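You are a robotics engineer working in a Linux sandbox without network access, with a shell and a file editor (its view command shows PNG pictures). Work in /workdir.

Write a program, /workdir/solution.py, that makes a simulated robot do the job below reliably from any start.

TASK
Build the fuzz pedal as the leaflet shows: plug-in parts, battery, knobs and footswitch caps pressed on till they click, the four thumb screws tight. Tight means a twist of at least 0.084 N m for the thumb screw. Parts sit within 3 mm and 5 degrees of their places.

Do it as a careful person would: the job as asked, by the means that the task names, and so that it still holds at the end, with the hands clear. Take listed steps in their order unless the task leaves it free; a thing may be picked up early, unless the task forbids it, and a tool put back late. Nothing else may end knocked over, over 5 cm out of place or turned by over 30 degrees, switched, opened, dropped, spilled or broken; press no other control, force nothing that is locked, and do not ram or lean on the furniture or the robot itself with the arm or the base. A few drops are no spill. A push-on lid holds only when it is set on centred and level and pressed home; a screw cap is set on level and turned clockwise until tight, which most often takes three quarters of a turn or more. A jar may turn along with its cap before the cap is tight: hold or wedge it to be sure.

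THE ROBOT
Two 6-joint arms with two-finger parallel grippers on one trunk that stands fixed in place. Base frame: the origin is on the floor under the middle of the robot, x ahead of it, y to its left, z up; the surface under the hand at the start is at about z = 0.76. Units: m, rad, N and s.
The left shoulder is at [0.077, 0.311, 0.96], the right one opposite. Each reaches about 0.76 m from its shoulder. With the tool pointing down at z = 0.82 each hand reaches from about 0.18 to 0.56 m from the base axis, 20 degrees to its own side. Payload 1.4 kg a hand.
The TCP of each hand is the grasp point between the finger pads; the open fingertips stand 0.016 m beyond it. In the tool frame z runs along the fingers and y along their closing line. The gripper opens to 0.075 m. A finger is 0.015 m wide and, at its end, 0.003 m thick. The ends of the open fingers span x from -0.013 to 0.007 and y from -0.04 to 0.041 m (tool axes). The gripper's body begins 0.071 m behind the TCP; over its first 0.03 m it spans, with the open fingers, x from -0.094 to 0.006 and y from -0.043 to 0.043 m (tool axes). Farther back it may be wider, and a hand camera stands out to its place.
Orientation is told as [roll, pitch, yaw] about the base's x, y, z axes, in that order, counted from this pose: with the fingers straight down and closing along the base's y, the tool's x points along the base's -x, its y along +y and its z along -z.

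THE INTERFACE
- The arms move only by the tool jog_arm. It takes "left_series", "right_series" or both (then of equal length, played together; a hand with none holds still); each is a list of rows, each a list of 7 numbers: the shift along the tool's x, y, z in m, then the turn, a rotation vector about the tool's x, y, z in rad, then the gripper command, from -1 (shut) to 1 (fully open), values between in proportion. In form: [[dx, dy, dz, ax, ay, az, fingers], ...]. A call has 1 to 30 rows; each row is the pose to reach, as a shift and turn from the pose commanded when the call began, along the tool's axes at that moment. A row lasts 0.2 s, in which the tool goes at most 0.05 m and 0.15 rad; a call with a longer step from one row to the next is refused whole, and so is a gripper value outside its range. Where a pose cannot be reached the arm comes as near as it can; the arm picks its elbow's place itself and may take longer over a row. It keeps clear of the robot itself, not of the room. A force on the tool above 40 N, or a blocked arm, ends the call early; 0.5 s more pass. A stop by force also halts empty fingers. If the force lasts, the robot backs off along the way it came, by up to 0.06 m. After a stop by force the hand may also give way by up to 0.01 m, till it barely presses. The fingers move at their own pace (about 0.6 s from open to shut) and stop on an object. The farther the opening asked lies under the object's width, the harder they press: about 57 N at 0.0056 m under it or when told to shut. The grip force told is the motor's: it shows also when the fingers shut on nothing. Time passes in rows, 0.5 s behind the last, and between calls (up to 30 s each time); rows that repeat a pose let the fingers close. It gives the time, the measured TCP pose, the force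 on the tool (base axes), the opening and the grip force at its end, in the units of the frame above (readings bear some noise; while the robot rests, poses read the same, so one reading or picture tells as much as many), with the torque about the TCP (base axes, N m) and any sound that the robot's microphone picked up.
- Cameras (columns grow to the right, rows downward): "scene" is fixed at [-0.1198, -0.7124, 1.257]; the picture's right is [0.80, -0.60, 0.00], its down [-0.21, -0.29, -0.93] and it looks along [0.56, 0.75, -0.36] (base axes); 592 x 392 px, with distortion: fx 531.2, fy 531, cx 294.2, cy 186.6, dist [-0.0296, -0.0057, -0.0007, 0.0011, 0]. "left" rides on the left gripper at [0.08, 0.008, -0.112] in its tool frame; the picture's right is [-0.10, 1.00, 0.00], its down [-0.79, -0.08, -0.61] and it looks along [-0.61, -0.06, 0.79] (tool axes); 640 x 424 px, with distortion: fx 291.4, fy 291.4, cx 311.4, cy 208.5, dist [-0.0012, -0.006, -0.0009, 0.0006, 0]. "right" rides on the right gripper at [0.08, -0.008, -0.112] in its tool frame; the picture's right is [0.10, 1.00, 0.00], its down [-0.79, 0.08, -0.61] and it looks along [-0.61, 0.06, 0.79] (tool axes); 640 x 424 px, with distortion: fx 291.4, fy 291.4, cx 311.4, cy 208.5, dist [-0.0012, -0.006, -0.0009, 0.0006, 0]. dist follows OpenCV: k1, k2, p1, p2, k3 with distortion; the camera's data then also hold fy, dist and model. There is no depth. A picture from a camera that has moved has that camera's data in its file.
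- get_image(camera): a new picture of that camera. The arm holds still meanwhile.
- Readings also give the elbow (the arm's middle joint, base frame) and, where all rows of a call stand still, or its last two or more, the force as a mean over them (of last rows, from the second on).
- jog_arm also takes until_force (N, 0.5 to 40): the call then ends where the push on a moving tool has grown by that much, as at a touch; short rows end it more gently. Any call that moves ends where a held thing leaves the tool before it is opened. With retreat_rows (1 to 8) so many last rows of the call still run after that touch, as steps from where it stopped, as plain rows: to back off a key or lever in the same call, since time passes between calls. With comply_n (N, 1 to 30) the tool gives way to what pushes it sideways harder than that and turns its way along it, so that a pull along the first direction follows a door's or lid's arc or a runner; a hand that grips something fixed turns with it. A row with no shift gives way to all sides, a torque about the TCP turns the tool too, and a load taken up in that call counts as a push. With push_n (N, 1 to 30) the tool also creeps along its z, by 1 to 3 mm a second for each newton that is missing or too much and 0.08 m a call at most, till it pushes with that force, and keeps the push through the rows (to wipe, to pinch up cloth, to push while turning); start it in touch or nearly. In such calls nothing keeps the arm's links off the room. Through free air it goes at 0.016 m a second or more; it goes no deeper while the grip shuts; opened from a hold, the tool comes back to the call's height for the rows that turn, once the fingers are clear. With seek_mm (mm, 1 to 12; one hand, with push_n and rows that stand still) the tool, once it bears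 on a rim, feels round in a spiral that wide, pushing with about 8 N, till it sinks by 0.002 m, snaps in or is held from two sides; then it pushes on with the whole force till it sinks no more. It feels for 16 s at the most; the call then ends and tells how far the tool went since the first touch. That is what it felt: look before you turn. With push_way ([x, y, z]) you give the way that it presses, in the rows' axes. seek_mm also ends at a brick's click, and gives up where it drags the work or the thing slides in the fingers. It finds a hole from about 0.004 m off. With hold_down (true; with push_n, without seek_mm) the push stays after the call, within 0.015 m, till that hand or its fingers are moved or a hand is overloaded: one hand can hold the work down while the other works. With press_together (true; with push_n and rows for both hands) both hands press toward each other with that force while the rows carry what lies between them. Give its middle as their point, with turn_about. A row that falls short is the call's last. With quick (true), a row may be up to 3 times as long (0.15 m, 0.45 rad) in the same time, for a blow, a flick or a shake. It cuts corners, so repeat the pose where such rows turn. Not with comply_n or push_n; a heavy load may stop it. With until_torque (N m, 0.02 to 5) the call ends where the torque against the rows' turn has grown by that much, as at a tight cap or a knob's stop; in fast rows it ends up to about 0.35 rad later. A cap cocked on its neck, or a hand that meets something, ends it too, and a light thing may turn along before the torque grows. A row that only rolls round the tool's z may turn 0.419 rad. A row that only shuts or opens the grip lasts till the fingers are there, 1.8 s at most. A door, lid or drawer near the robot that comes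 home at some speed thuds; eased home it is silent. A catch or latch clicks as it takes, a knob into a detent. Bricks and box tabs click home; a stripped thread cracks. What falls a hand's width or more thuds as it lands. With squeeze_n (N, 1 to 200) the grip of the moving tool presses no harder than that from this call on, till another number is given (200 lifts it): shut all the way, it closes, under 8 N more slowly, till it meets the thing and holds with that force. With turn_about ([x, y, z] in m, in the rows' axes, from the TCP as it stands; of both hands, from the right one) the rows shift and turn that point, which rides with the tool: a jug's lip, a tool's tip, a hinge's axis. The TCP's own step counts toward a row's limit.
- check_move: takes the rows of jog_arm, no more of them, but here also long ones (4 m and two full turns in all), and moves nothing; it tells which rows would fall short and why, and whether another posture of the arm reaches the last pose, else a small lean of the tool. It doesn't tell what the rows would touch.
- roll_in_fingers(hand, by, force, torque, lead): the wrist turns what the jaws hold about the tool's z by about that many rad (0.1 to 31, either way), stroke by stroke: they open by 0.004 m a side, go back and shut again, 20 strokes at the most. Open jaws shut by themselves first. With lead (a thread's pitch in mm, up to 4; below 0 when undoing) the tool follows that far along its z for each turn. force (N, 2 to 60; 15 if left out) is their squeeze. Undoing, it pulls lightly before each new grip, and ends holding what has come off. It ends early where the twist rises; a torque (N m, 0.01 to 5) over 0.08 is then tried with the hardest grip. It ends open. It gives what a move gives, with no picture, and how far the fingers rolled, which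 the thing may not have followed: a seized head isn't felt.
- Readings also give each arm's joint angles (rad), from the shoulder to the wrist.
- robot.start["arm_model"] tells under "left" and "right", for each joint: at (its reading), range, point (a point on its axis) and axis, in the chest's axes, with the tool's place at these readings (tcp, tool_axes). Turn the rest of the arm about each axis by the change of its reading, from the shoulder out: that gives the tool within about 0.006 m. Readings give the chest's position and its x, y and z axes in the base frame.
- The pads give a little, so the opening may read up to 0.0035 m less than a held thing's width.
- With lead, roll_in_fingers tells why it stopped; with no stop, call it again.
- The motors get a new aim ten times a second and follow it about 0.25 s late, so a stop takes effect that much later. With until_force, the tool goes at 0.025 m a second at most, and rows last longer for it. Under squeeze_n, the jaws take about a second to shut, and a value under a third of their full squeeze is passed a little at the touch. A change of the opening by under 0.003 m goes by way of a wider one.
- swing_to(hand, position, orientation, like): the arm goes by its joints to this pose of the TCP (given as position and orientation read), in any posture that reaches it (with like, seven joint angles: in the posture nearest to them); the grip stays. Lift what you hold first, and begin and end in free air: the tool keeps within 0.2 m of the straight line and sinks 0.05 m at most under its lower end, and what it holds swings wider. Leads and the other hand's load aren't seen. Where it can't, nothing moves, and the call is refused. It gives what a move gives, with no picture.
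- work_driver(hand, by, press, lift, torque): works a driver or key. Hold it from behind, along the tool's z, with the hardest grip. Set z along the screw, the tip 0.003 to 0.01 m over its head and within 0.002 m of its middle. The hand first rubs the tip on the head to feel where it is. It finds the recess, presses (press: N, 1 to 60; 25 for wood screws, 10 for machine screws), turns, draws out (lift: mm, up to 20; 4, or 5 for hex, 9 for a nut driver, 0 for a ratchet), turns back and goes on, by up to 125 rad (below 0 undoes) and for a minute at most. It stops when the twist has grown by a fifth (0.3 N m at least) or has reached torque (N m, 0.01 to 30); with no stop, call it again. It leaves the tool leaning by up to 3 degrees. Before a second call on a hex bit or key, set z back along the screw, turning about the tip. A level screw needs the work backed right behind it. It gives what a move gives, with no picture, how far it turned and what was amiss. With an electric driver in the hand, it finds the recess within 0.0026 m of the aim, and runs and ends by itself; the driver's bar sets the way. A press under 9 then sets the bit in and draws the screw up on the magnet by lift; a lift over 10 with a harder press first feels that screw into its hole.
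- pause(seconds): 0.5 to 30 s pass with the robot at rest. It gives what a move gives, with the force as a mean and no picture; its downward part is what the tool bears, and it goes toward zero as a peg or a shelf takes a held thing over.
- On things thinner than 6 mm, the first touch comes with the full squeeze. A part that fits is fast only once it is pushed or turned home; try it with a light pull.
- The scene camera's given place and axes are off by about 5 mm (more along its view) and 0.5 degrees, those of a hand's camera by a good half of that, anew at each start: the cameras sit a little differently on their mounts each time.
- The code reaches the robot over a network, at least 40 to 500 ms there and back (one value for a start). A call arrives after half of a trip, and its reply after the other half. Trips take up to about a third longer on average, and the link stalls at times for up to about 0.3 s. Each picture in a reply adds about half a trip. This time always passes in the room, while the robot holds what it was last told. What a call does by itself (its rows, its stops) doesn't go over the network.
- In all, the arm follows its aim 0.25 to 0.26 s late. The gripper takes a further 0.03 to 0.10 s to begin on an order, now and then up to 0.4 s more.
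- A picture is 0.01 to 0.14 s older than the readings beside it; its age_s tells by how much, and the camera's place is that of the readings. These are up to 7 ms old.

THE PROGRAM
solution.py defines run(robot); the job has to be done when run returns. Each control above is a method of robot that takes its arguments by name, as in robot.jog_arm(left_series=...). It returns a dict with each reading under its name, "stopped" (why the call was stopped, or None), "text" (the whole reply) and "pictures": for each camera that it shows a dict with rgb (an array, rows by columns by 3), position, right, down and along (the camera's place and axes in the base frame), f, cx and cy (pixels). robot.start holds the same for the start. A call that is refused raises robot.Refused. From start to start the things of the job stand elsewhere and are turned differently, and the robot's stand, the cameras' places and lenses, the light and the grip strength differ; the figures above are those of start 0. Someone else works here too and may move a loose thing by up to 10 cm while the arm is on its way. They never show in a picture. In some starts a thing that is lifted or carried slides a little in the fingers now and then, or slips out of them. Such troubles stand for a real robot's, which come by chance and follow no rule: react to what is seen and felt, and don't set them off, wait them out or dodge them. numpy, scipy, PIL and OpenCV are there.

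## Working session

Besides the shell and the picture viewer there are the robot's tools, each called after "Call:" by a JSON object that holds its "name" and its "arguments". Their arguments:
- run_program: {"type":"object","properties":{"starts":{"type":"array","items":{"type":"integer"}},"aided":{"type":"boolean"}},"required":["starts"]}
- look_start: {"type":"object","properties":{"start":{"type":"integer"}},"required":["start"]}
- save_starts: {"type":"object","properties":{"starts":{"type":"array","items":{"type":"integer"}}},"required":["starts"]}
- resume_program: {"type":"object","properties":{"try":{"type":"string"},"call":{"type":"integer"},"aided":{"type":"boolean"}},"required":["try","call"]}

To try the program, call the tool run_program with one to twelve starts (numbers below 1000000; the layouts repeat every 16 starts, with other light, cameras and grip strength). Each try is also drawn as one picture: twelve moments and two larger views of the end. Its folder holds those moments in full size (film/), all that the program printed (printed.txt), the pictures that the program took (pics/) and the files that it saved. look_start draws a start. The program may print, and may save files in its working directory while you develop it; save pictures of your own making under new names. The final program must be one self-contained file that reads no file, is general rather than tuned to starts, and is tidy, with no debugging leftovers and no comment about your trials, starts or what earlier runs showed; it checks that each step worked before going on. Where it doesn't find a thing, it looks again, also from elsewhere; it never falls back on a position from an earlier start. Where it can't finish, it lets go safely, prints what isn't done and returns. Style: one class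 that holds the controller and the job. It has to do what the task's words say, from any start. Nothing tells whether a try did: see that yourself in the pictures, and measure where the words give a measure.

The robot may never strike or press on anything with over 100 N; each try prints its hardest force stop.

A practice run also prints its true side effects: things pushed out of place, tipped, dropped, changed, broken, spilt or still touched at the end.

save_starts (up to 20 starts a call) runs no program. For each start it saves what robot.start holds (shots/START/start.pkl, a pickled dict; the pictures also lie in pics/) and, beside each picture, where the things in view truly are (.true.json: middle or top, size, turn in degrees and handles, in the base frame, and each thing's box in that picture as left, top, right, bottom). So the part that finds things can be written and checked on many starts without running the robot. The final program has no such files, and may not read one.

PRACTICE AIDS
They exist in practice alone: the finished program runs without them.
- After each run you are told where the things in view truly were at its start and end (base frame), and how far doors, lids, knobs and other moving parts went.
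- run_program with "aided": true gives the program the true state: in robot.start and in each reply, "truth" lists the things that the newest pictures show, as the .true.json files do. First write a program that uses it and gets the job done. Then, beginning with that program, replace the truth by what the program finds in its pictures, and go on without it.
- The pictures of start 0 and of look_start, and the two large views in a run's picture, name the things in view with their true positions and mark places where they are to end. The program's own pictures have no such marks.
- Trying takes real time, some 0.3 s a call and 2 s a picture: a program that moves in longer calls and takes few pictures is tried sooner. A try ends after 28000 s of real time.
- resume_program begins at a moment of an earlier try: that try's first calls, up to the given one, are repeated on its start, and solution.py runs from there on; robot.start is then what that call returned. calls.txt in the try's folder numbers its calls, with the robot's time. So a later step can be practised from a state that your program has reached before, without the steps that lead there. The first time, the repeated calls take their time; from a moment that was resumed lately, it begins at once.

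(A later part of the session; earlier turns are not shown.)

```bash
cd /workdir/runs; head -14 018_start0/log.txt | cut -c1-120; sed -n '/===== board/,/===== chip/p' 018_start0/log.txt | grep -vE "lined|aim|CK" | cut -c1-140 | head -34; sed -n '/===== chip/,/Setback/p' 018_start0/log.txt | cut -c1-150;  sed -n '/===== relay/,/Setback/p' 018_start0/log.txt | grep -E "plan|cand"| cut -c1-150
```

```text
   2 outline board False 
   2 outline board False 
   2 outline board False 
   2 outline board False 
   4 outline board False 
   4 outline board True [608.09 196.67 786.89] yaw 3.8 tilt 0.0
  18 outline parts tray True [558.05 189.62 785.62] yaw 0.8 tilt 0.0
  18 cand battery 59 s0.69 c0.50 [487.6 202.9 785.2] t16 [57, 37, 33]
  18 cand relay 16 s0.42 c0.55 [616.0 103.6 790.9] t90 [16, 15, 15]
  18 cand capacitor 18 s0.35 c0.88 [551.0 101.2 802.5] t180 [14, 13, 11]
  18 cand capacitor 11 s0.34 c0.68 [582.6 267.1 784.3] t1 [10, 8, 7]
  18 cand chip 20 s0.21 c0.68 [554.1 148.4 795.5] t179 [16, 16, 15]
  18 cand transistor 10 s0.24 c0.44 [481.6 141.4 789.4] t90 [10, 9, 9]
  18 cand transistor 9 s0.31 c0.34 [545.9 219.7 784.3] t1 [8, 6, 5]
  52 ===== board 0 cpu 67
  54 plan board direct contact [22.3 0.0 8.5] w 11.4 lean 38 37
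  63 gripped 10.9 pre: board s0.59 n437 u3.9 calls 9
  65 lifted 10.9 board s0.60 n464 u0.8 [25.8 0.0 3.8]
  81   down [1.1 -0.4 8.7][-0.2 -0.4 0.1] [-1.0 2.2 5.4]
  82   push 1 [1.1 -0.4 8.7][-0.2 -0.4 0.1] [-0.6 -0.6 1.3]
  83   down [2.0 -1.4 13.3][-0.4 -0.6 0.1] [-0.7 -0.6 -1.6]
  93   down [0.5 -0.4 8.6][-0.1 -0.2 0.1] [-2.4 2.9 3.5]
  94   push 1 [0.3 -0.2 8.5][-0.1 -0.1 0.1] [-1.3 1.8 -0.6]
  95   down [0.1 0.1 11.6][0.0 -0.0 0.1] [-0.9 0.5 -3.0]
  98   down [1.8 -2.0 8.6][-0.2 -0.3 -0.2] [-0.8 -0.4 4.6]
  99   push 1 [1.5 -1.6 8.7][-0.1 -0.2 -0.2] [0.1 0.9 0.9]
 100   down [1.9 -2.1 13.4][-0.2 -0.3 -0.3] [0.1 0.6 -2.2]
 109   down [-0.8 0.8 3.2][-0.1 -0.0 -0.0] [0.0 -1.0 0.8]
 109 ENTERED board
 110   down [-0.5 0.4 -0.1][-0.0 0.0 -0.0] [-3.1 3.5 2.0]
 116 sits True [-0.3 0.1 -0.3][0.4 -1.8 -0.0]
 116 ===== capacitor 1 cpu 70
 123 cand capacitor 29 s0.53 c0.86 [558.3 99.4 804.3] t179 [29, 16, 16]
Setback: the capacitor lies where it cannot be gripped.
 135 cand capacitor 32 s0.55 c0.87 [558.3 99.5 804.4] t177 [32, 32, 16]
Setback: no grip takes the capacitor where it is to go.
 147 cand capacitor 31 s0.55 c0.86 [557.7 99.3 804.8] t179 [30, 30, 15]
Setback: no grip takes the capacitor where it is to go.
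 159 cand capacitor 32 s0.56 c0.87 [557.5 99.1 805.0] t180 [31, 31, 17]
Setback: the capacitor lies where it cannot be gripped.
 171 cand capacitor 32 s0.58 c0.88 [557.8 99.4 805.3] t179 [32, 32, 17]
Setback: no grip takes the capacitor where it is to go.
 171 GIVE UP no grip takes the capacitor where it is to go
 173 ===== capacitor 2 cpu 104
 180 cand capacitor 22 s0.45 c0.90 [592.8 265.4 802.9] t177 [21, 17, 17]
Setback: the capacitor lies where it cannot be gripped.
 191 cand capacitor 35 s0.61 c0.95 [592.3 266.6 804.9] t179 [35, 35, 28]
Setback: the capacitor lies where it cannot be gripped.
 229 ===== chip 3 cpu 116
 236 cand chip 18 s0.38 c0.72 [558.2 144.8 787.8] t70 [11, 9, 7]
 236 plan chip REST [370.   200.   763.71] yaw 72.0 tilt 70.0 contact [-3.1 0.0 8.4] w 19.7 lean 20 20
 245 gripped 18.8 pre: chip s0.55 n47 u2.3 calls 9
 247 lifted 18.8 chip unseen [10.4 -0.0 14.5]
 260 cand chip 11 s0.26 c0.56 [366.1 200.7 763.0] t71 [8, 6, -1]
 260 plan chip direct contact [-4.4 0.0 10.4] w 19.7 lean 26 47
Setback: the fingers did not close on the chip.
 389 cand relay 53 s0.59 c0.66 [626.3 101.6 794.6] t89 [51, 47, 41]
 389 plan relay REST [370.   180.   766.93] yaw 90.0 tilt 90.0 contact [-3.4 0.0 12.3] w 19.7 lean 37 37
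 415 cand relay 33 s0.60 c0.45 [368.0 180.3 770.9] t93 [32, 32, 29]
 415 plan relay REST [370. 180. 767.] yaw 0.0 tilt 90.0 contact [-2.2 0.0 11.9] w 19.7 lean 3 0
 437 cand relay 40 s0.67 c0.46 [394.7 179.6 770.5] t89 [31, 31, 26]
 437 plan relay REST [370.   180.   767.05] yaw 54.0 tilt 90.0 contact [-2.2 0.0 11.0] w 19.7 lean 1 0
 462 cand relay 35 s0.58 c0.48 [368.4 179.9 770.9] t94 [12, 11, 9]
 462 plan relay REST [370.   180.   767.27] yaw 0.0 tilt 90.0 contact [-2.2 0.0 11.9] w 19.7 lean 4 0
 486 cand relay 39 s0.66 c0.47 [393.1 179.7 770.7] t89 [31, 30, 28]
```

```bash
cd /workdir; ls; wc -l src/*.py dev/*.py | tail -60; cat dev/build.py
```

```text
cache
dev
pics
runs
shots
solution.py
src
start0
v
    41 dev/armfit.py
    32 dev/base.py
     8 dev/build.py
    11 dev/c1.py
    11 dev/cam.py
     9 dev/ed.py
    38 dev/f1.py
    37 dev/f2.py
     8 dev/f3.py
    15 dev/f4.py
    23 dev/fake.py
    15 dev/g1.py
    30 dev/g2.py
    12 dev/g3.py
    54 dev/g4.py
    18 dev/k1.py
    38 dev/kin.py
     8 dev/last.py
    18 dev/m1.py
    43 dev/m2.py
    19 dev/m3.py
    17 dev/m4.py
    34 dev/m5.py
    16 dev/mont.py
    20 dev/orth.py
     3 dev/prof.py
    87 dev/runner.py
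    26 dev/sf.py
    70 dev/sfm.py
    57 dev/shapefit.py
    13 dev/t1.py
    10 dev/t10.py
    27 dev/t11.py
     9 dev/t12.py
    14 dev/t13.py
    14 dev/t14.py
    17 dev/t15.py
    12 dev/t16.py
    31 dev/t17.py
    26 dev/t2.py
    23 dev/t3.py
    14 dev/t4.py
    26 dev/t5.py
     9 dev/t6.py
    41 dev/t7.py
    14 dev/t8.py
    42 dev/t9.py
    65 dev/tr.py
    12 dev/truth.py
    34 dev/vis.py
     5 dev/x1.py
    36 dev/x2.py
    24 dev/x3.py
    34 dev/x4.py
     9 dev/x5.py
    18 dev/x6.py
    15 dev/x7.py
    39 dev/x8.py
    10 dev/zoom.py
  3361 total
import glob,os,sys,types
ORDER=['a_geom','b_sight','c_const','c_kit','d_belief','e_find','f_move','g_handle','h_job']
def text(): return ''.join(open(f'/workdir/src/{n}.py').read() for n in ORDER if os.path.exists(f'/workdir/src/{n}.py'))
def load():
    m=types.ModuleType('prog'); sys.modules['prog']=m
    for_tb=f'/tmp/prog_{os.getpid()}.py'; t=text(); open(for_tb,'w').write(t)
    exec(compile(t,for_tb,'exec'),m.__dict__); return m
if __name__=='__main__': open('/workdir/solution.py','w').write(text())
```

```bash
cd /workdir; cat src/a_geom.py src/b_sight.py src/c_const.py
```

```text
"""Builds the fuzz pedal with the two arms, guided by the hand cameras."""
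import functools
import itertools
from types import SimpleNamespace as Record

import cv2
import numpy as np
from scipy.spatial import ConvexHull
from scipy.spatial.transform import Rotation

MM = 0.001
DEG = np.pi / 180
UP = np.array([0.0, 0.0, 1.0])
TOOL_DOWN = np.diag([-1.0, 1.0, -1.0])


# ---------------------------------------------------------------- geometry
# A pose is a 4 x 4 matrix; a step is a shift and a rotation vector, six numbers in all.

def turn(vector):
    return Rotation.from_rotvec(np.array(vector, float)).as_matrix()


def turn_of(matrix):
    return Rotation.from_matrix(matrix).as_rotvec()


def about_z(angle):
    return turn(np.multiply.outer(angle, UP))


def about_y(angle):
    return turn(np.multiply.outer(angle, [0, 1, 0]))


def unit(vector):
    return vector / (np.linalg.norm(vector, axis=-1, keepdims=True) + 1e-12)


def ramp(value, low, high):
    return np.clip((value - low) / (high - low), 0, 1)


def wrap(angle, period=2 * np.pi):
    return (angle + period / 2) % period - period / 2


def frame(position=(0, 0, 0), rotation=np.eye(3)):
    pose = np.zeros(np.broadcast_shapes(np.shape(position)[:-1], np.shape(rotation)[:-2]) + (4, 4))
    pose[..., :3, :3], pose[..., :3, 3], pose[..., 3, 3] = rotation, position, 1
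    return pose


def inverse(pose):
    return np.linalg.inv(pose)


def apply(pose, points):
    return np.asarray(points) @ pose[:3, :3].T + pose[:3, 3]


def shifted(pose, shift):
    return frame(pose[..., :3, 3] + shift, pose[..., :3, :3])


def nudged(pose, step):
    """The pose shifted by step[:3] and turned about its own origin by step[3:]."""
    return frame(pose[:3, 3] + step[..., :3], turn(step[..., 3:]) @ pose[:3, :3])


def step_between(start, end):
    return np.r_[end[:3, 3] - start[:3, 3], turn_of(end[:3, :3] @ start[:3, :3].T)]


def yaw_of(pose):
    return np.arctan2(pose[1, 0], pose[0, 0])


def tilt_of(pose):
    return np.arccos(np.clip(pose[2, 2], -1, 1))


def leaning(yaw, lean):
    """The tool's axes when its fingers point down and lean toward the heading yaw."""
    return about_z(yaw) @ about_y(-np.asarray(lean)) @ TOOL_DOWN


def carried(lever=(0, 0, 0), axes=np.eye(3)):
    """How a step, given along the axes, moves a frame that rides at the lever's end."""
    x, y, z = lever
    jacobian = np.zeros((6, 6))
    jacobian[:3, :3] = jacobian[3:, 3:] = axes
    jacobian[:3, 3:] = np.array([[0, z, -y], [-z, 0, x], [y, -x, 0]]) @ axes
    return jacobian


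def doubt(across, height, tilt, yaw):
    """The covariance of a step, from spreads in millimetres and degrees."""
    return np.diag(np.square([across * MM, across * MM, height * MM, tilt * DEG, tilt * DEG, yaw * DEG]))


# ---------------------------------------------------------------- shapes
# A shape is made of convex solids, which hide and block things, and of marks: points on its
# edges, each with its direction, the signed radius if it is on a cylinder's flank, and the
# edge's length if that is straight. Sizes in mm.

def line(start, end, spacing=3.0):
    start, end = np.array(start, float), np.array(end, float)
    length = np.linalg.norm(end - start)
    count = int(np.clip(length / spacing + 0.37, 2, 24))
    return [Record(marks=[[*(start + (end - start) * (k + 1) / (count + 1)), *unit(end - start), 0, length]
                          for k in range(count)])]


def path(*corners, spacing=3.0):
    return sum((line(a, b, spacing) for a, b in zip(corners, corners[1:])), [])


def rect(x, y, half_x, half_y, z):
    return path(*[(x + a * half_x, y + b * half_y, z) for a, b in ((1, 1), (-1, 1), (-1, -1), (1, -1), (1, 1))])


def circle(x, y, radius, z):
    angles = np.linspace(0, 2 * np.pi, 10 if radius < 3.7 else 18, endpoint=False)
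    return [Record(marks=[[x + radius * np.cos(a), y + radius * np.sin(a), z, -np.sin(a), np.cos(a), 0, 0, 0]
                          for a in angles])]


def solid(corners, colour=None):
    return [Record(corners=np.array(corners, float), colour=colour)]


def block(x, y, half_x, half_y, low, high, colour=None):
    return solid(list(itertools.product((x - half_x, x + half_x), (y - half_y, y + half_y), (low, high))), colour)


def peg(x, y, radius, low, high, colour=None, top_radius=None):
    angles = np.linspace(0, 2 * np.pi, 12, endpoint=False)
    return solid([(x + r * np.cos(a), y + r * np.sin(a), z)
                  for r, z in ((radius, low), (top_radius or radius, high)) for a in angles], colour)


def box(x, y, half_x, half_y, low, high, colour=None, foot=True):
    parts = block(x, y, half_x, half_y, low, high, colour) + rect(x, y, half_x, half_y, high)
    if high - low > 2.7:
        for a, b in itertools.product((x - half_x, x + half_x), (y - half_y, y + half_y)):
            parts += line((a, b, low), (a, b, high), 2.0)
    return parts + (rect(x, y, half_x, half_y, low) if foot else [])


def cylinder(x, y, radius, low, high, colour=None, foot=True, top_radius=None):
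    top_radius = top_radius or radius
    flanks = [[x, y, low + (high - low) * share, 0, 0, 1, side * (radius + (top_radius - radius) * share), 0]
              for share in np.linspace(0, 1, 5 if high - low < 7.3 else 7)[1:-1] for side in (-1, 1)]
    return (peg(x, y, radius, low, high, colour, top_radius) + [Record(marks=flanks)]
            + circle(x, y, top_radius, high) + (circle(x, y, radius, low) if foot else []))


def make_shape(parts):
    marks = np.array([mark for part in parts for mark in getattr(part, "marks", [])], float).reshape(-1, 8)
    solids = [part for part in parts if hasattr(part, "corners")]
    corners = [part.corners * MM for part in solids]
    planes = np.tile([0.0, 0, 0, -1], (14, len(solids), 1))
    skin = []
    for index, points in enumerate(corners):
        hull = ConvexHull(points)
        faces = np.unique(hull.equations.round(6) + 0.0, axis=0)[:14]
        planes[:len(faces), index] = faces
        touching = np.abs(points @ faces[:, :3].T + faces[:, 3]) < 0.01 * MM
        for a, b in zip(*np.nonzero(np.triu(touching.astype(int) @ touching.T >= 2, 1))):
            count = min(int(np.linalg.norm(points[a] - points[b]) / (3 * MM)) + 2, 26)
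            skin.append(np.linspace(points[a], points[b], count))
    every = np.vstack(corners)
    return Record(points=marks[:, :3] * MM, ways=marks[:, 3:6], radii=marks[:, 6] * MM,
                  bold=(marks[:, 7] > 62) | (marks[:, 7] < 62).all(), corners=corners,
                  planes=planes.astype(np.float32), skin=np.unique(np.vstack(skin).round(4), axis=0),
                  colours=[part.colour for part in solids], low=every.min(0), high=every.max(0),
                  middle=(every.min(0) + every.max(0)) / 2, reach=np.linalg.norm(np.ptp(every, axis=0)) / 2)


def heights_over(shape, points):
    """For each face of each of the shape's solids, the height of each point over it."""
    faces = shape.planes.reshape(-1, 4)
    return (faces[:, :3] @ points.T.astype(np.float32) + faces[:, 3:]).reshape(*shape.planes.shape[:2], -1)


def hidden_by(shape, points, eye, margin=-0.15 * MM):
    """Which of the points the shape, grown by the margin, hides from the eye (all in the shape's frame)."""
    heights = heights_over(shape, np.vstack([eye, points])) - np.float32(margin)
    heights = heights[:, ~(heights > 0).all(2).any(0)]
    rate = heights[..., :1] - heights[..., 1:] + np.float32(1e-9)
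    cut = -heights[..., 1:] / rate
    return (np.where(rate < 0, cut, 0).max(0) < np.where(rate >= 0, cut, 1).min(0)).any(0)


def clearance(shape, points, enough):
    """About how far the nearest of the points (in the shape's frame) is from the shape."""
    near = points[((points > shape.low - enough) & (points < shape.high + enough)).all(1)]
    return min(heights_over(shape, near).max(0).min(), enough) if len(near) else enough


def gap_between(first, first_pose, second, second_pose, enough):
    relative = inverse(first_pose) @ second_pose
    if np.linalg.norm(apply(relative, second.middle) - first.middle) > first.reach + second.reach + enough:
        return enough
    return min(clearance(first, apply(relative, second.skin), enough),
               clearance(second, apply(inverse(relative), first.skin), enough))


# ---------------------------------------------------------------- arms
# Joints, as counted here: azimuth, three pitches, the wrist's sideways tilt and its roll.

def make_arm(start, side):
    model = start["arm_model"][side]
    at, limits, points, axes = (np.array(model[key])[[0, 1, 3, 4, 5, 6]] for key in ("at", "range", "point", "axis"))
    points = points + start["chest position"]
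    tool = frame(np.add(model["tcp"], start["chest position"]), turn(turn_of(np.array(model["tool_axes"]).T)))
    wrist = points[4] + axes[4] * ((points[5] - points[4]) @ axes[4])
    arm = Record(base=np.r_[points[0, :2], points[1, 2]], offset=np.linalg.norm(points[1, :2] - points[0, :2]),
                 links=np.linalg.norm(np.diff([*points[1:4], wrist], axis=0), axis=1),
                 wrist=apply(inverse(tool), wrist))
    joints = joints_for(arm, tool)
    signs = np.sign((arm_axes(arm, joints)[1] * axes).sum(1))
    arm.limits = np.sort(joints[:, None] + signs[:, None] * (limits - at[:, None]), axis=1)
    return arm


def arm_points(arm, joints):
    """Shoulder, elbow, the forearm's end and the wrist."""
    out = about_z(joints[..., 0])[..., 0]
    points = [arm.base + out * arm.offset]
    for length, pitch in zip(arm.links, np.cumsum(joints[..., 1:4], -1).T):
        points.append(points[-1] + length * (out * np.sin(pitch)[..., None] + UP * np.cos(pitch)[..., None]))
    return points


def tool_pose(arm, joints):
    angles = np.stack([joints[..., 1:4].sum(-1), joints[..., 4], joints[..., 5]], -1)
    rotation = about_z(joints[..., 0]) @ Rotation.from_euler("YXZ", angles).as_matrix()
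    return frame(arm_points(arm, joints)[-1] - rotation @ arm.wrist, rotation)


def joints_for(arm, pose):
    """The joints that give the tool this pose; where it is out of reach, the elbow comes out straight."""
    wrist = pose[..., :3, 3] + pose[..., :3, :3] @ arm.wrist - arm.base
    azimuth = np.arctan2(wrist[..., 1], wrist[..., 0])
    local = about_z(-azimuth) @ pose[..., :3, :3]
    pitch = np.arctan2(local[..., 0, 2], local[..., 2, 2]) % (2 * np.pi)
    upper, fore, last = arm.links
    out = np.hypot(wrist[..., 0], wrist[..., 1]) - arm.offset - last * np.sin(pitch)
    up = wrist[..., 2] - last * np.cos(pitch)
    elbow = np.arccos(np.clip((out ** 2 + up ** 2 - upper ** 2 - fore ** 2) / (2 * upper * fore), -1, 1))
    shoulder = np.arctan2(out, up) - np.arctan2(fore * np.sin(elbow), upper + fore * np.cos(elbow))
    return np.stack([azimuth, shoulder, elbow, pitch - shoulder - elbow,
                     -np.arcsin(np.clip(local[..., 1, 2], -1, 1)), np.arctan2(local[..., 1, 0], local[..., 1, 1])], -1)


def joint_room(arm, joints):
    """The least angle left to a joint's stop; a nearly straight elbow counts as one."""
    room = np.minimum(joints - arm.limits[:, 0], arm.limits[:, 1] - joints)
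    return np.minimum(room.min(-1), joints[..., 2] - 0.4)


def arm_axes(arm, joints):
    """A point on each joint's axis, and that axis."""
    points = arm_points(arm, joints)
    plane = about_z(joints[0])
    axes = [UP, *[plane[:, 1]] * 3, (plane @ about_y(joints[1:4].sum()))[:, 0], tool_pose(arm, joints)[:3, 2]]
    return np.array([arm.base, *points, points[-1]]), np.array(axes)


def arm_jacobian(arm, joints, point):
    points, axes = arm_axes(arm, joints)
    return np.vstack([np.cross(axes, point - points).T, axes.T])


def gravity_loads(arm, joints):
    """Roughly the torque (N m) that the arm's weight puts on each joint."""
    points, axes = arm_axes(arm, joints)
    middles = np.array([*(points[1:3] + points[2:4]) / 2, points[3], points[4],
                        apply(tool_pose(arm, joints), (-0.04, 0, -0.1))])
    torques = np.cross(middles - points[:, None], -9.8 * np.outer([1.4, 0.9, 0.45, 0.4, 0.7], UP))
    return np.triu((torques * axes[:, None]).sum(2), -1).sum(1)


# ---------------------------------------------------------------- pictures

def make_view(picture):
    """A picture without lens distortion, with the camera's pose as it was read and a field of edge directions."""
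    matrix = np.array([[picture["f"], 0, picture["cx"]], [0, picture.get("fy", picture["f"]), picture["cy"]], [0, 0, 1]])
    rgb = cv2.undistort(np.ascontiguousarray(picture["rgb"]), matrix, np.array(picture.get("dist", [0.0] * 5), float))
    rgb = cv2.GaussianBlur(rgb.astype(np.float32), (0, 0), 0.6)
    down, across = np.gradient(np.sqrt(rgb + 8), axis=(0, 1))
    strongest = cv2.dilate((across ** 2 + down ** 2).sum(2), np.ones((3, 3)))[..., None]
    field = np.dstack([(across ** 2 - down ** 2).sum(2), 2 * (across * down).sum(2)]) / (strongest + 0.01)
    field = cv2.GaussianBlur(1.5 * field, (0, 0), 0.7)
    axes = turn(turn_of(np.array([picture["right"], picture["down"], picture["along"]]).T))
    return Record(name="view", rgb=rgb, fields={0: field}, focal=np.diag(matrix)[:2], centre=matrix[:2, 2],
                  size=np.array(rgb.shape[1::-1]), read=frame(picture["position"], axes))


def edge_field(view, blur):
    level = min((0, 1.5, 3, 6), key=lambda each: abs(each - blur))
    if level not in view.fields:
        view.fields[level] = cv2.GaussianBlur(view.fields[0], (0, 0), level) * np.float32(1 + level / 4)
    return view.fields[level]


def project(view, points):
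    local = (np.asarray(points) - view.pose[:3, 3]) @ view.pose[:3, :3]
    return local[..., :2] / np.maximum(local[..., 2:], 1e-3) * view.focal + view.centre


def inside(view, pixels, margin=4):
    return ((pixels > margin) & (pixels < view.size - 1 - margin)).all(-1)


def sample(image, pixels):
    """The image's values at the pixels, which come as an array of rows by columns by 2."""
    return cv2.remap(image, np.clip(pixels, -9, 9999).astype(np.float32), None, cv2.INTER_LINEAR)


def painted(view, shape, pose):
    """For each pixel the number of the shape's solid that it shows, or 0."""
    labels = np.zeros(view.size[::-1], np.uint8)
    solids = [apply(pose, corners) - view.pose[:3, 3] for corners in shape.corners]
    for index in np.argsort([-np.linalg.norm(points.mean(0)) for points in solids]):
        if (solids[index] @ view.pose[:3, 2]).min() > 0.005:
            outline = cv2.convexHull((project(view, solids[index] + view.pose[:3, 3]) * 8).astype(np.int32))
            cv2.fillConvexPoly(labels, outline, int(index) + 1, shift=3)
    return labels


def silhouette(view, shape, pose, grow, colour=None):
    """A mask of the pixels that the shape's solids cover, or those of them that have this colour."""
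    part = Record(corners=[corners for corners, each in zip(shape.corners, shape.colours) if colour in (None, each)])
    return cv2.dilate(painted(view, part, pose), np.ones((2 * grow + 1,) * 2, np.uint8)) > 0


def tint(view, colour):
    """How surely each pixel has this colour, from 0 to 1."""
    if colour not in view.tints:
        logs = np.log(view.rgb + 8)
        hue = np.dstack([logs[..., 0] - logs[..., 1], logs[..., 2] - logs[..., 1]])
        if colour in HUES:
            wanted, least, width = np.array(HUES[colour][:2]), *HUES[colour][2:]
            along = hue @ wanted / (wanted @ wanted)
            stray = hue @ (unit(wanted)[::-1] * [1, -1]) / np.maximum(along, 0.6) / width
            sureness = ramp(along, least - 0.15, least + 0.15) * np.exp(-0.5 * stray ** 4)
        else:
            grey = view.rgb.mean(2)
            around = cv2.medianBlur(grey[::4, ::4].astype(np.uint8), 11 if colour == "silver" else 21)
            light = np.log((grey + 8) / (cv2.resize(around, tuple(view.size)) + 8.0))
            rough = cv2.morphologyEx(light, cv2.MORPH_GRADIENT, np.ones((5, 5))) * ramp(light, -0.6, -0.3)
            thin = cv2.blur(cv2.morphologyEx(light, cv2.MORPH_TOPHAT, np.ones((9, 9))), (3, 3))
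            sureness = {"black": ramp(-light, 0.25, 0.6), "cream": ramp(light, 0.25, 0.55), "pins": ramp(thin, 0.08, 0.35),
                        "silver": ramp(light, 0.06, 0.3), "sheen": ramp(np.maximum(light, rough), 0.1, 0.35)}[colour]
            sureness *= 1 - ramp(np.linalg.norm(hue, axis=2), 0.22, 0.42)
        view.tints[colour] = sureness.astype(np.float32)
    return view.tints[colour]


def seen_marks(view, shape, pose, blockers, bold=False, margin=4, index=None):
    """The shape's marks in sight, or those on its long edges: places, pixels and normals in the picture."""
    eye = view.pose[:3, 3]
    sight = unit(shape.points - apply(inverse(pose), eye))
    points = apply(pose, shape.points + unit(sight[:, [1, 0, 2]] * [-1, 1, 0]) * shape.radii[:, None])
    if index is None:
        index = np.nonzero(inside(view, project(view, points), margin) & ((points - eye) @ view.pose[:3, 2] > 0.02)
                           & (np.abs((sight * shape.ways).sum(1)) < 0.98) & (shape.bold | (not bold)))[0]
        for other, other_pose, grown in [(shape, pose, -0.3 * MM), *blockers]:
            back = inverse(other_pose)
            index = index[~hidden_by(other, apply(back, points[index]), apply(back, eye), grown)]
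    pixels, ahead = project(view, [points[index], points[index] + shape.ways[index] @ pose[:3, :3].T * MM])
    return Record(view=view, index=index, points=points[index], pixels=pixels, normals=unit((ahead - pixels)[:, ::-1] * [1, -1]))


def lone_share(marks):
    """How much of a stretch of edge each mark has to itself in the picture."""
    return 1 / np.exp(-np.square(marks.pixels[:, None] - marks.pixels).sum(2) / 9).sum(1)


def mark_jacobian(marks, origin):
    """Pixels that each mark moves along its normal per step of its shape about the origin."""
    view = marks.view
    local = (marks.points - view.pose[:3, 3]) @ view.pose[:3, :3]
    flat = marks.normals * view.focal / local[:, 2:]
    push = np.c_[flat, -(flat * local[:, :2]).sum(1) / local[:, 2]] @ view.pose[:3, :3].T
    return np.c_[push, np.cross(marks.points - origin, push)]


def edge_agreement(marks, origin, steps, blur):
    """For each step of the shape and each mark, how well an edge runs there: 1 at best, 0 by chance."""
    view, (x, y) = marks.view, marks.normals.T
    moves = np.concatenate([np.broadcast_to(np.eye(3)[:, None], (3, len(x), 3)),
                            np.cross(np.eye(3)[:, None], marks.points - origin), [marks.points - view.pose[:3, 3]]])
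    lens = view.pose[:3, :3] @ np.array([[view.focal[0], 0, 0], [0, view.focal[1], 0], [*view.centre, 1]])
    steps = np.c_[steps, np.ones(len(steps))].astype(np.float32)
    u, v, depth = (steps @ (moves @ column).astype(np.float32) for column in lens.T)
    depth = np.maximum(depth, 0.01)
    found = cv2.remap(edge_field(view, blur), u / depth, v / depth, cv2.INTER_LINEAR)
    return found[..., 0] * (x * x - y * y).astype(np.float32) + found[..., 1] * (2 * x * y).astype(np.float32)


def nearest_edges(marks, spread):
    """For each mark the colour edge that best fits it: its offset in pixels and its weight."""
    steps = np.arange(-int(6 * spread) - 3, int(6 * spread) + 4) / 2
    spots = marks.pixels[:, None] + steps[None, :, None] * marks.normals[:, None]
    colours = sum(sample(marks.view.rgb, spots + side * marks.normals[:, None, ::-1] * [1, -1]) for side in (-1, 0, 1)) / 3
    change = np.linalg.norm(colours[:, 2:] - colours[:, :-2], axis=2) / np.sqrt(colours.mean(axis=(1, 2))[:, None] + 8)
    before, here, after = change[:, :-2], change[:, 1:-1], change[:, 2:]
    peak = (here > before) & (here >= after) & (here > 0.22)
    places = steps[2:-2] + np.where(peak, (before - after) / np.minimum(4 * (before + after - 2 * here), -1e-6), 0)
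    merit = np.where(peak, here / (here + 0.7), 0) * np.exp(-0.5 * (places / spread) ** 2)
    best = (np.arange(len(merit)), merit.argmax(1))
    return places[best], merit[best]


def match(sights, shape, start, covariance):
    """Fits a shape to the edges in the sights (pairs of view and blockers), from a pose known that well."""
    def look(bold=False):
        return [marks for marks in (seen_marks(view, shape, pose, blockers, bold) for view, blockers in sights)
                if len(marks.index) > 2]

    def jacobian():
        return np.vstack([mark_jacobian(marks, pose[:3, 3]) for marks in seen])

    pose, prior = start, np.linalg.inv(covariance)
    seen, spread, random = look(), covariance, np.random.default_rng(0)
    for attempt in range(9):
        play = np.sqrt(((jacobian() @ spread) * jacobian()).sum(1).mean()) if seen else 0
        if play < 0.9:
            break
        seen = play > 3 and look(bold=True) or look()
        steps = random.normal(size=(int(min(300 * play, 2500)), 6)) @ np.linalg.cholesky(spread).T
        steps[0] = 0
        away = steps + step_between(start, pose)
        scores = sum(edge_agreement(marks, pose[:3, 3], steps, play / 3).sum(1) for marks in seen)
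        best = steps[np.argsort(((away @ prior) * away).sum(1) / 2 - scores)[:12]]
        pose, spread = nudged(pose, best[0]), spread * 0.12 + (best - best[0]).T @ (best - best[0]) / 30
    for spread in (1.3, 1.0, 0.8, 0.7, None):
        seen = look() if spread in (1.3, 0.7) else [seen_marks(marks.view, shape, pose, [], index=marks.index) for marks in seen]
        if not seen:
            return Record(pose=pose, count=0, support=0.0, merit=0.0)
        rows = jacobian()
        offsets, weights = np.hstack([nearest_edges(marks, spread or 0.7) for marks in seen])
        information, pull = rows.T @ (rows * weights[:, None]) / 0.3, rows.T @ (weights * offsets) / 0.3
        if spread:
            pose = nudged(pose, np.linalg.solve(information + prior, pull - prior @ step_between(start, pose)))
    agreement = np.hstack([edge_agreement(marks, pose[:3, 3], np.zeros((1, 6)), 0)[0] for marks in seen])
    return Record(pose=pose, information=information, pull=pull, count=len(agreement), support=agreement.mean(),
                  merit=(agreement - 0.2) @ np.hstack([lone_share(marks) for marks in seen]))


TABLE_HEIGHT = 0.76
WIDEST = 0.075
HEADROOM = 0.097
SIGHT_LINE = np.array([-0.55, 0, 0.835])
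JOINT_OFFSET = np.array([0.03, 0.02, 0.02, 0.045, 0.04, 0.045])
JOINT_SLACK = np.array([0.9, 0.8, 0.9, 1.0, 0.9, 0.6]) * 1e-3
JOINT_PLAY = np.array([2.85, 0.8, 0.6, 0.1, 0.6, 0.85]) * 1e-3
JOINT_SAG = np.array([0, 1.3, 2.7, 3.5, 3.5, 0]) * 1e-3
JOINT_SAG_DOUBT = np.array([0.01, 0.6, 1.8, 5, 4, 0.01]) * 1e-3
JOINT_FRICTION = np.array([3.8, 15, 9.5, 7, 5, 6.5]) * 1e-3
JOINT_STIFFNESS = np.array([80.0, 80, 80, 10, 10, 10])
LEAST_JOINT_STEP = np.array([1, 1.2, 2.5, 2.5, 1.5, 2]) * 1e-3
VIEWS_KEPT = 8
FINGER_END = 15.6
MAP_CORNER, MAP_SIZE = np.array([0.1, -0.55]), (700, 1100)
# The room that the gripper is given, sideways and below in mm: least at the fingertips, most at its body.
MARGINS = ((1, 0.4), (2.5, 1.8), (4.5, 4.5), (7, 8))
# The large things, each with its height over the table as the kit is laid out.
DECKS = {"board": 0.038, "panel": 0.0412, "enclosure": 0.002, "parts tray": 0.026, "panel tray": 0.026}
LANDMARKS = ("board", "panel", "enclosure")

# A colour as log(red / green) and log(blue / green), the least share of that, and its width.
HUES = {"green": (-1.05, -0.55, 0.5, 0.3), "purple": (0.8, 0.95, 0.5, 0.3), "blue": (-0.35, 0.6, 0.42, 0.25),
        "orange": (0.63, -0.95, 0.72, 0.16), "gold": (0.29, -0.9, 0.62, 0.13), "red": (1.45, -0.15, 0.55, 0.35)}
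# For a colour that shadows or the mat may share: the sureness from which it counts, its cap and its weight.
COLOUR_WORTH = {"black": (0.25, 0.5, 1), "pins": (0.3, 0.9, 2), "silver": (0.1, 1, 0.4)}
UPRIGHT_BONUS = 3.0
LEAST_MERIT, LEAST_TINTED = 8.0, 0.22
FINGERTIPS = np.array([1, 0, FINGER_END]) * MM
BENCHES = {"left": (0.36, 0.02), "right": (0.355, -0.085)}
# Where, about the place that it aims at, a part is tried until it goes in.
PECKS = [(0, 0)] * 2 + [radius * MM * about_z(index * 2.4)[:2, 0] for index, radius in enumerate(np.linspace(0.7, 2.2, 10))]
# Looks at a tray: the point aimed at, from its middle, the bearing and the distance.
TRAY_VIEWS = ((-0.03, 0, 0, 0.22), (-0.05, 0.045, -30, 0.17), (0.04, 0.045, -25, 0.17), (0.05, 0, 0, 0.18),
              (0.04, -0.045, 35, 0.17), (-0.05, -0.045, 40, 0.17), (-0.06, 0, 0, 0.17))
# What lies on each hand's side: a plate on a tray, and the small parts.
KIT = {"left": ("board", "parts tray", "battery", "relay", "capacitor", "capacitor", "chip", "transistor", "transistor"),
       "right": ("panel", "panel tray", "cap", "cap", "knob", "knob", "knob", "screw", "screw", "screw", "screw")}
```

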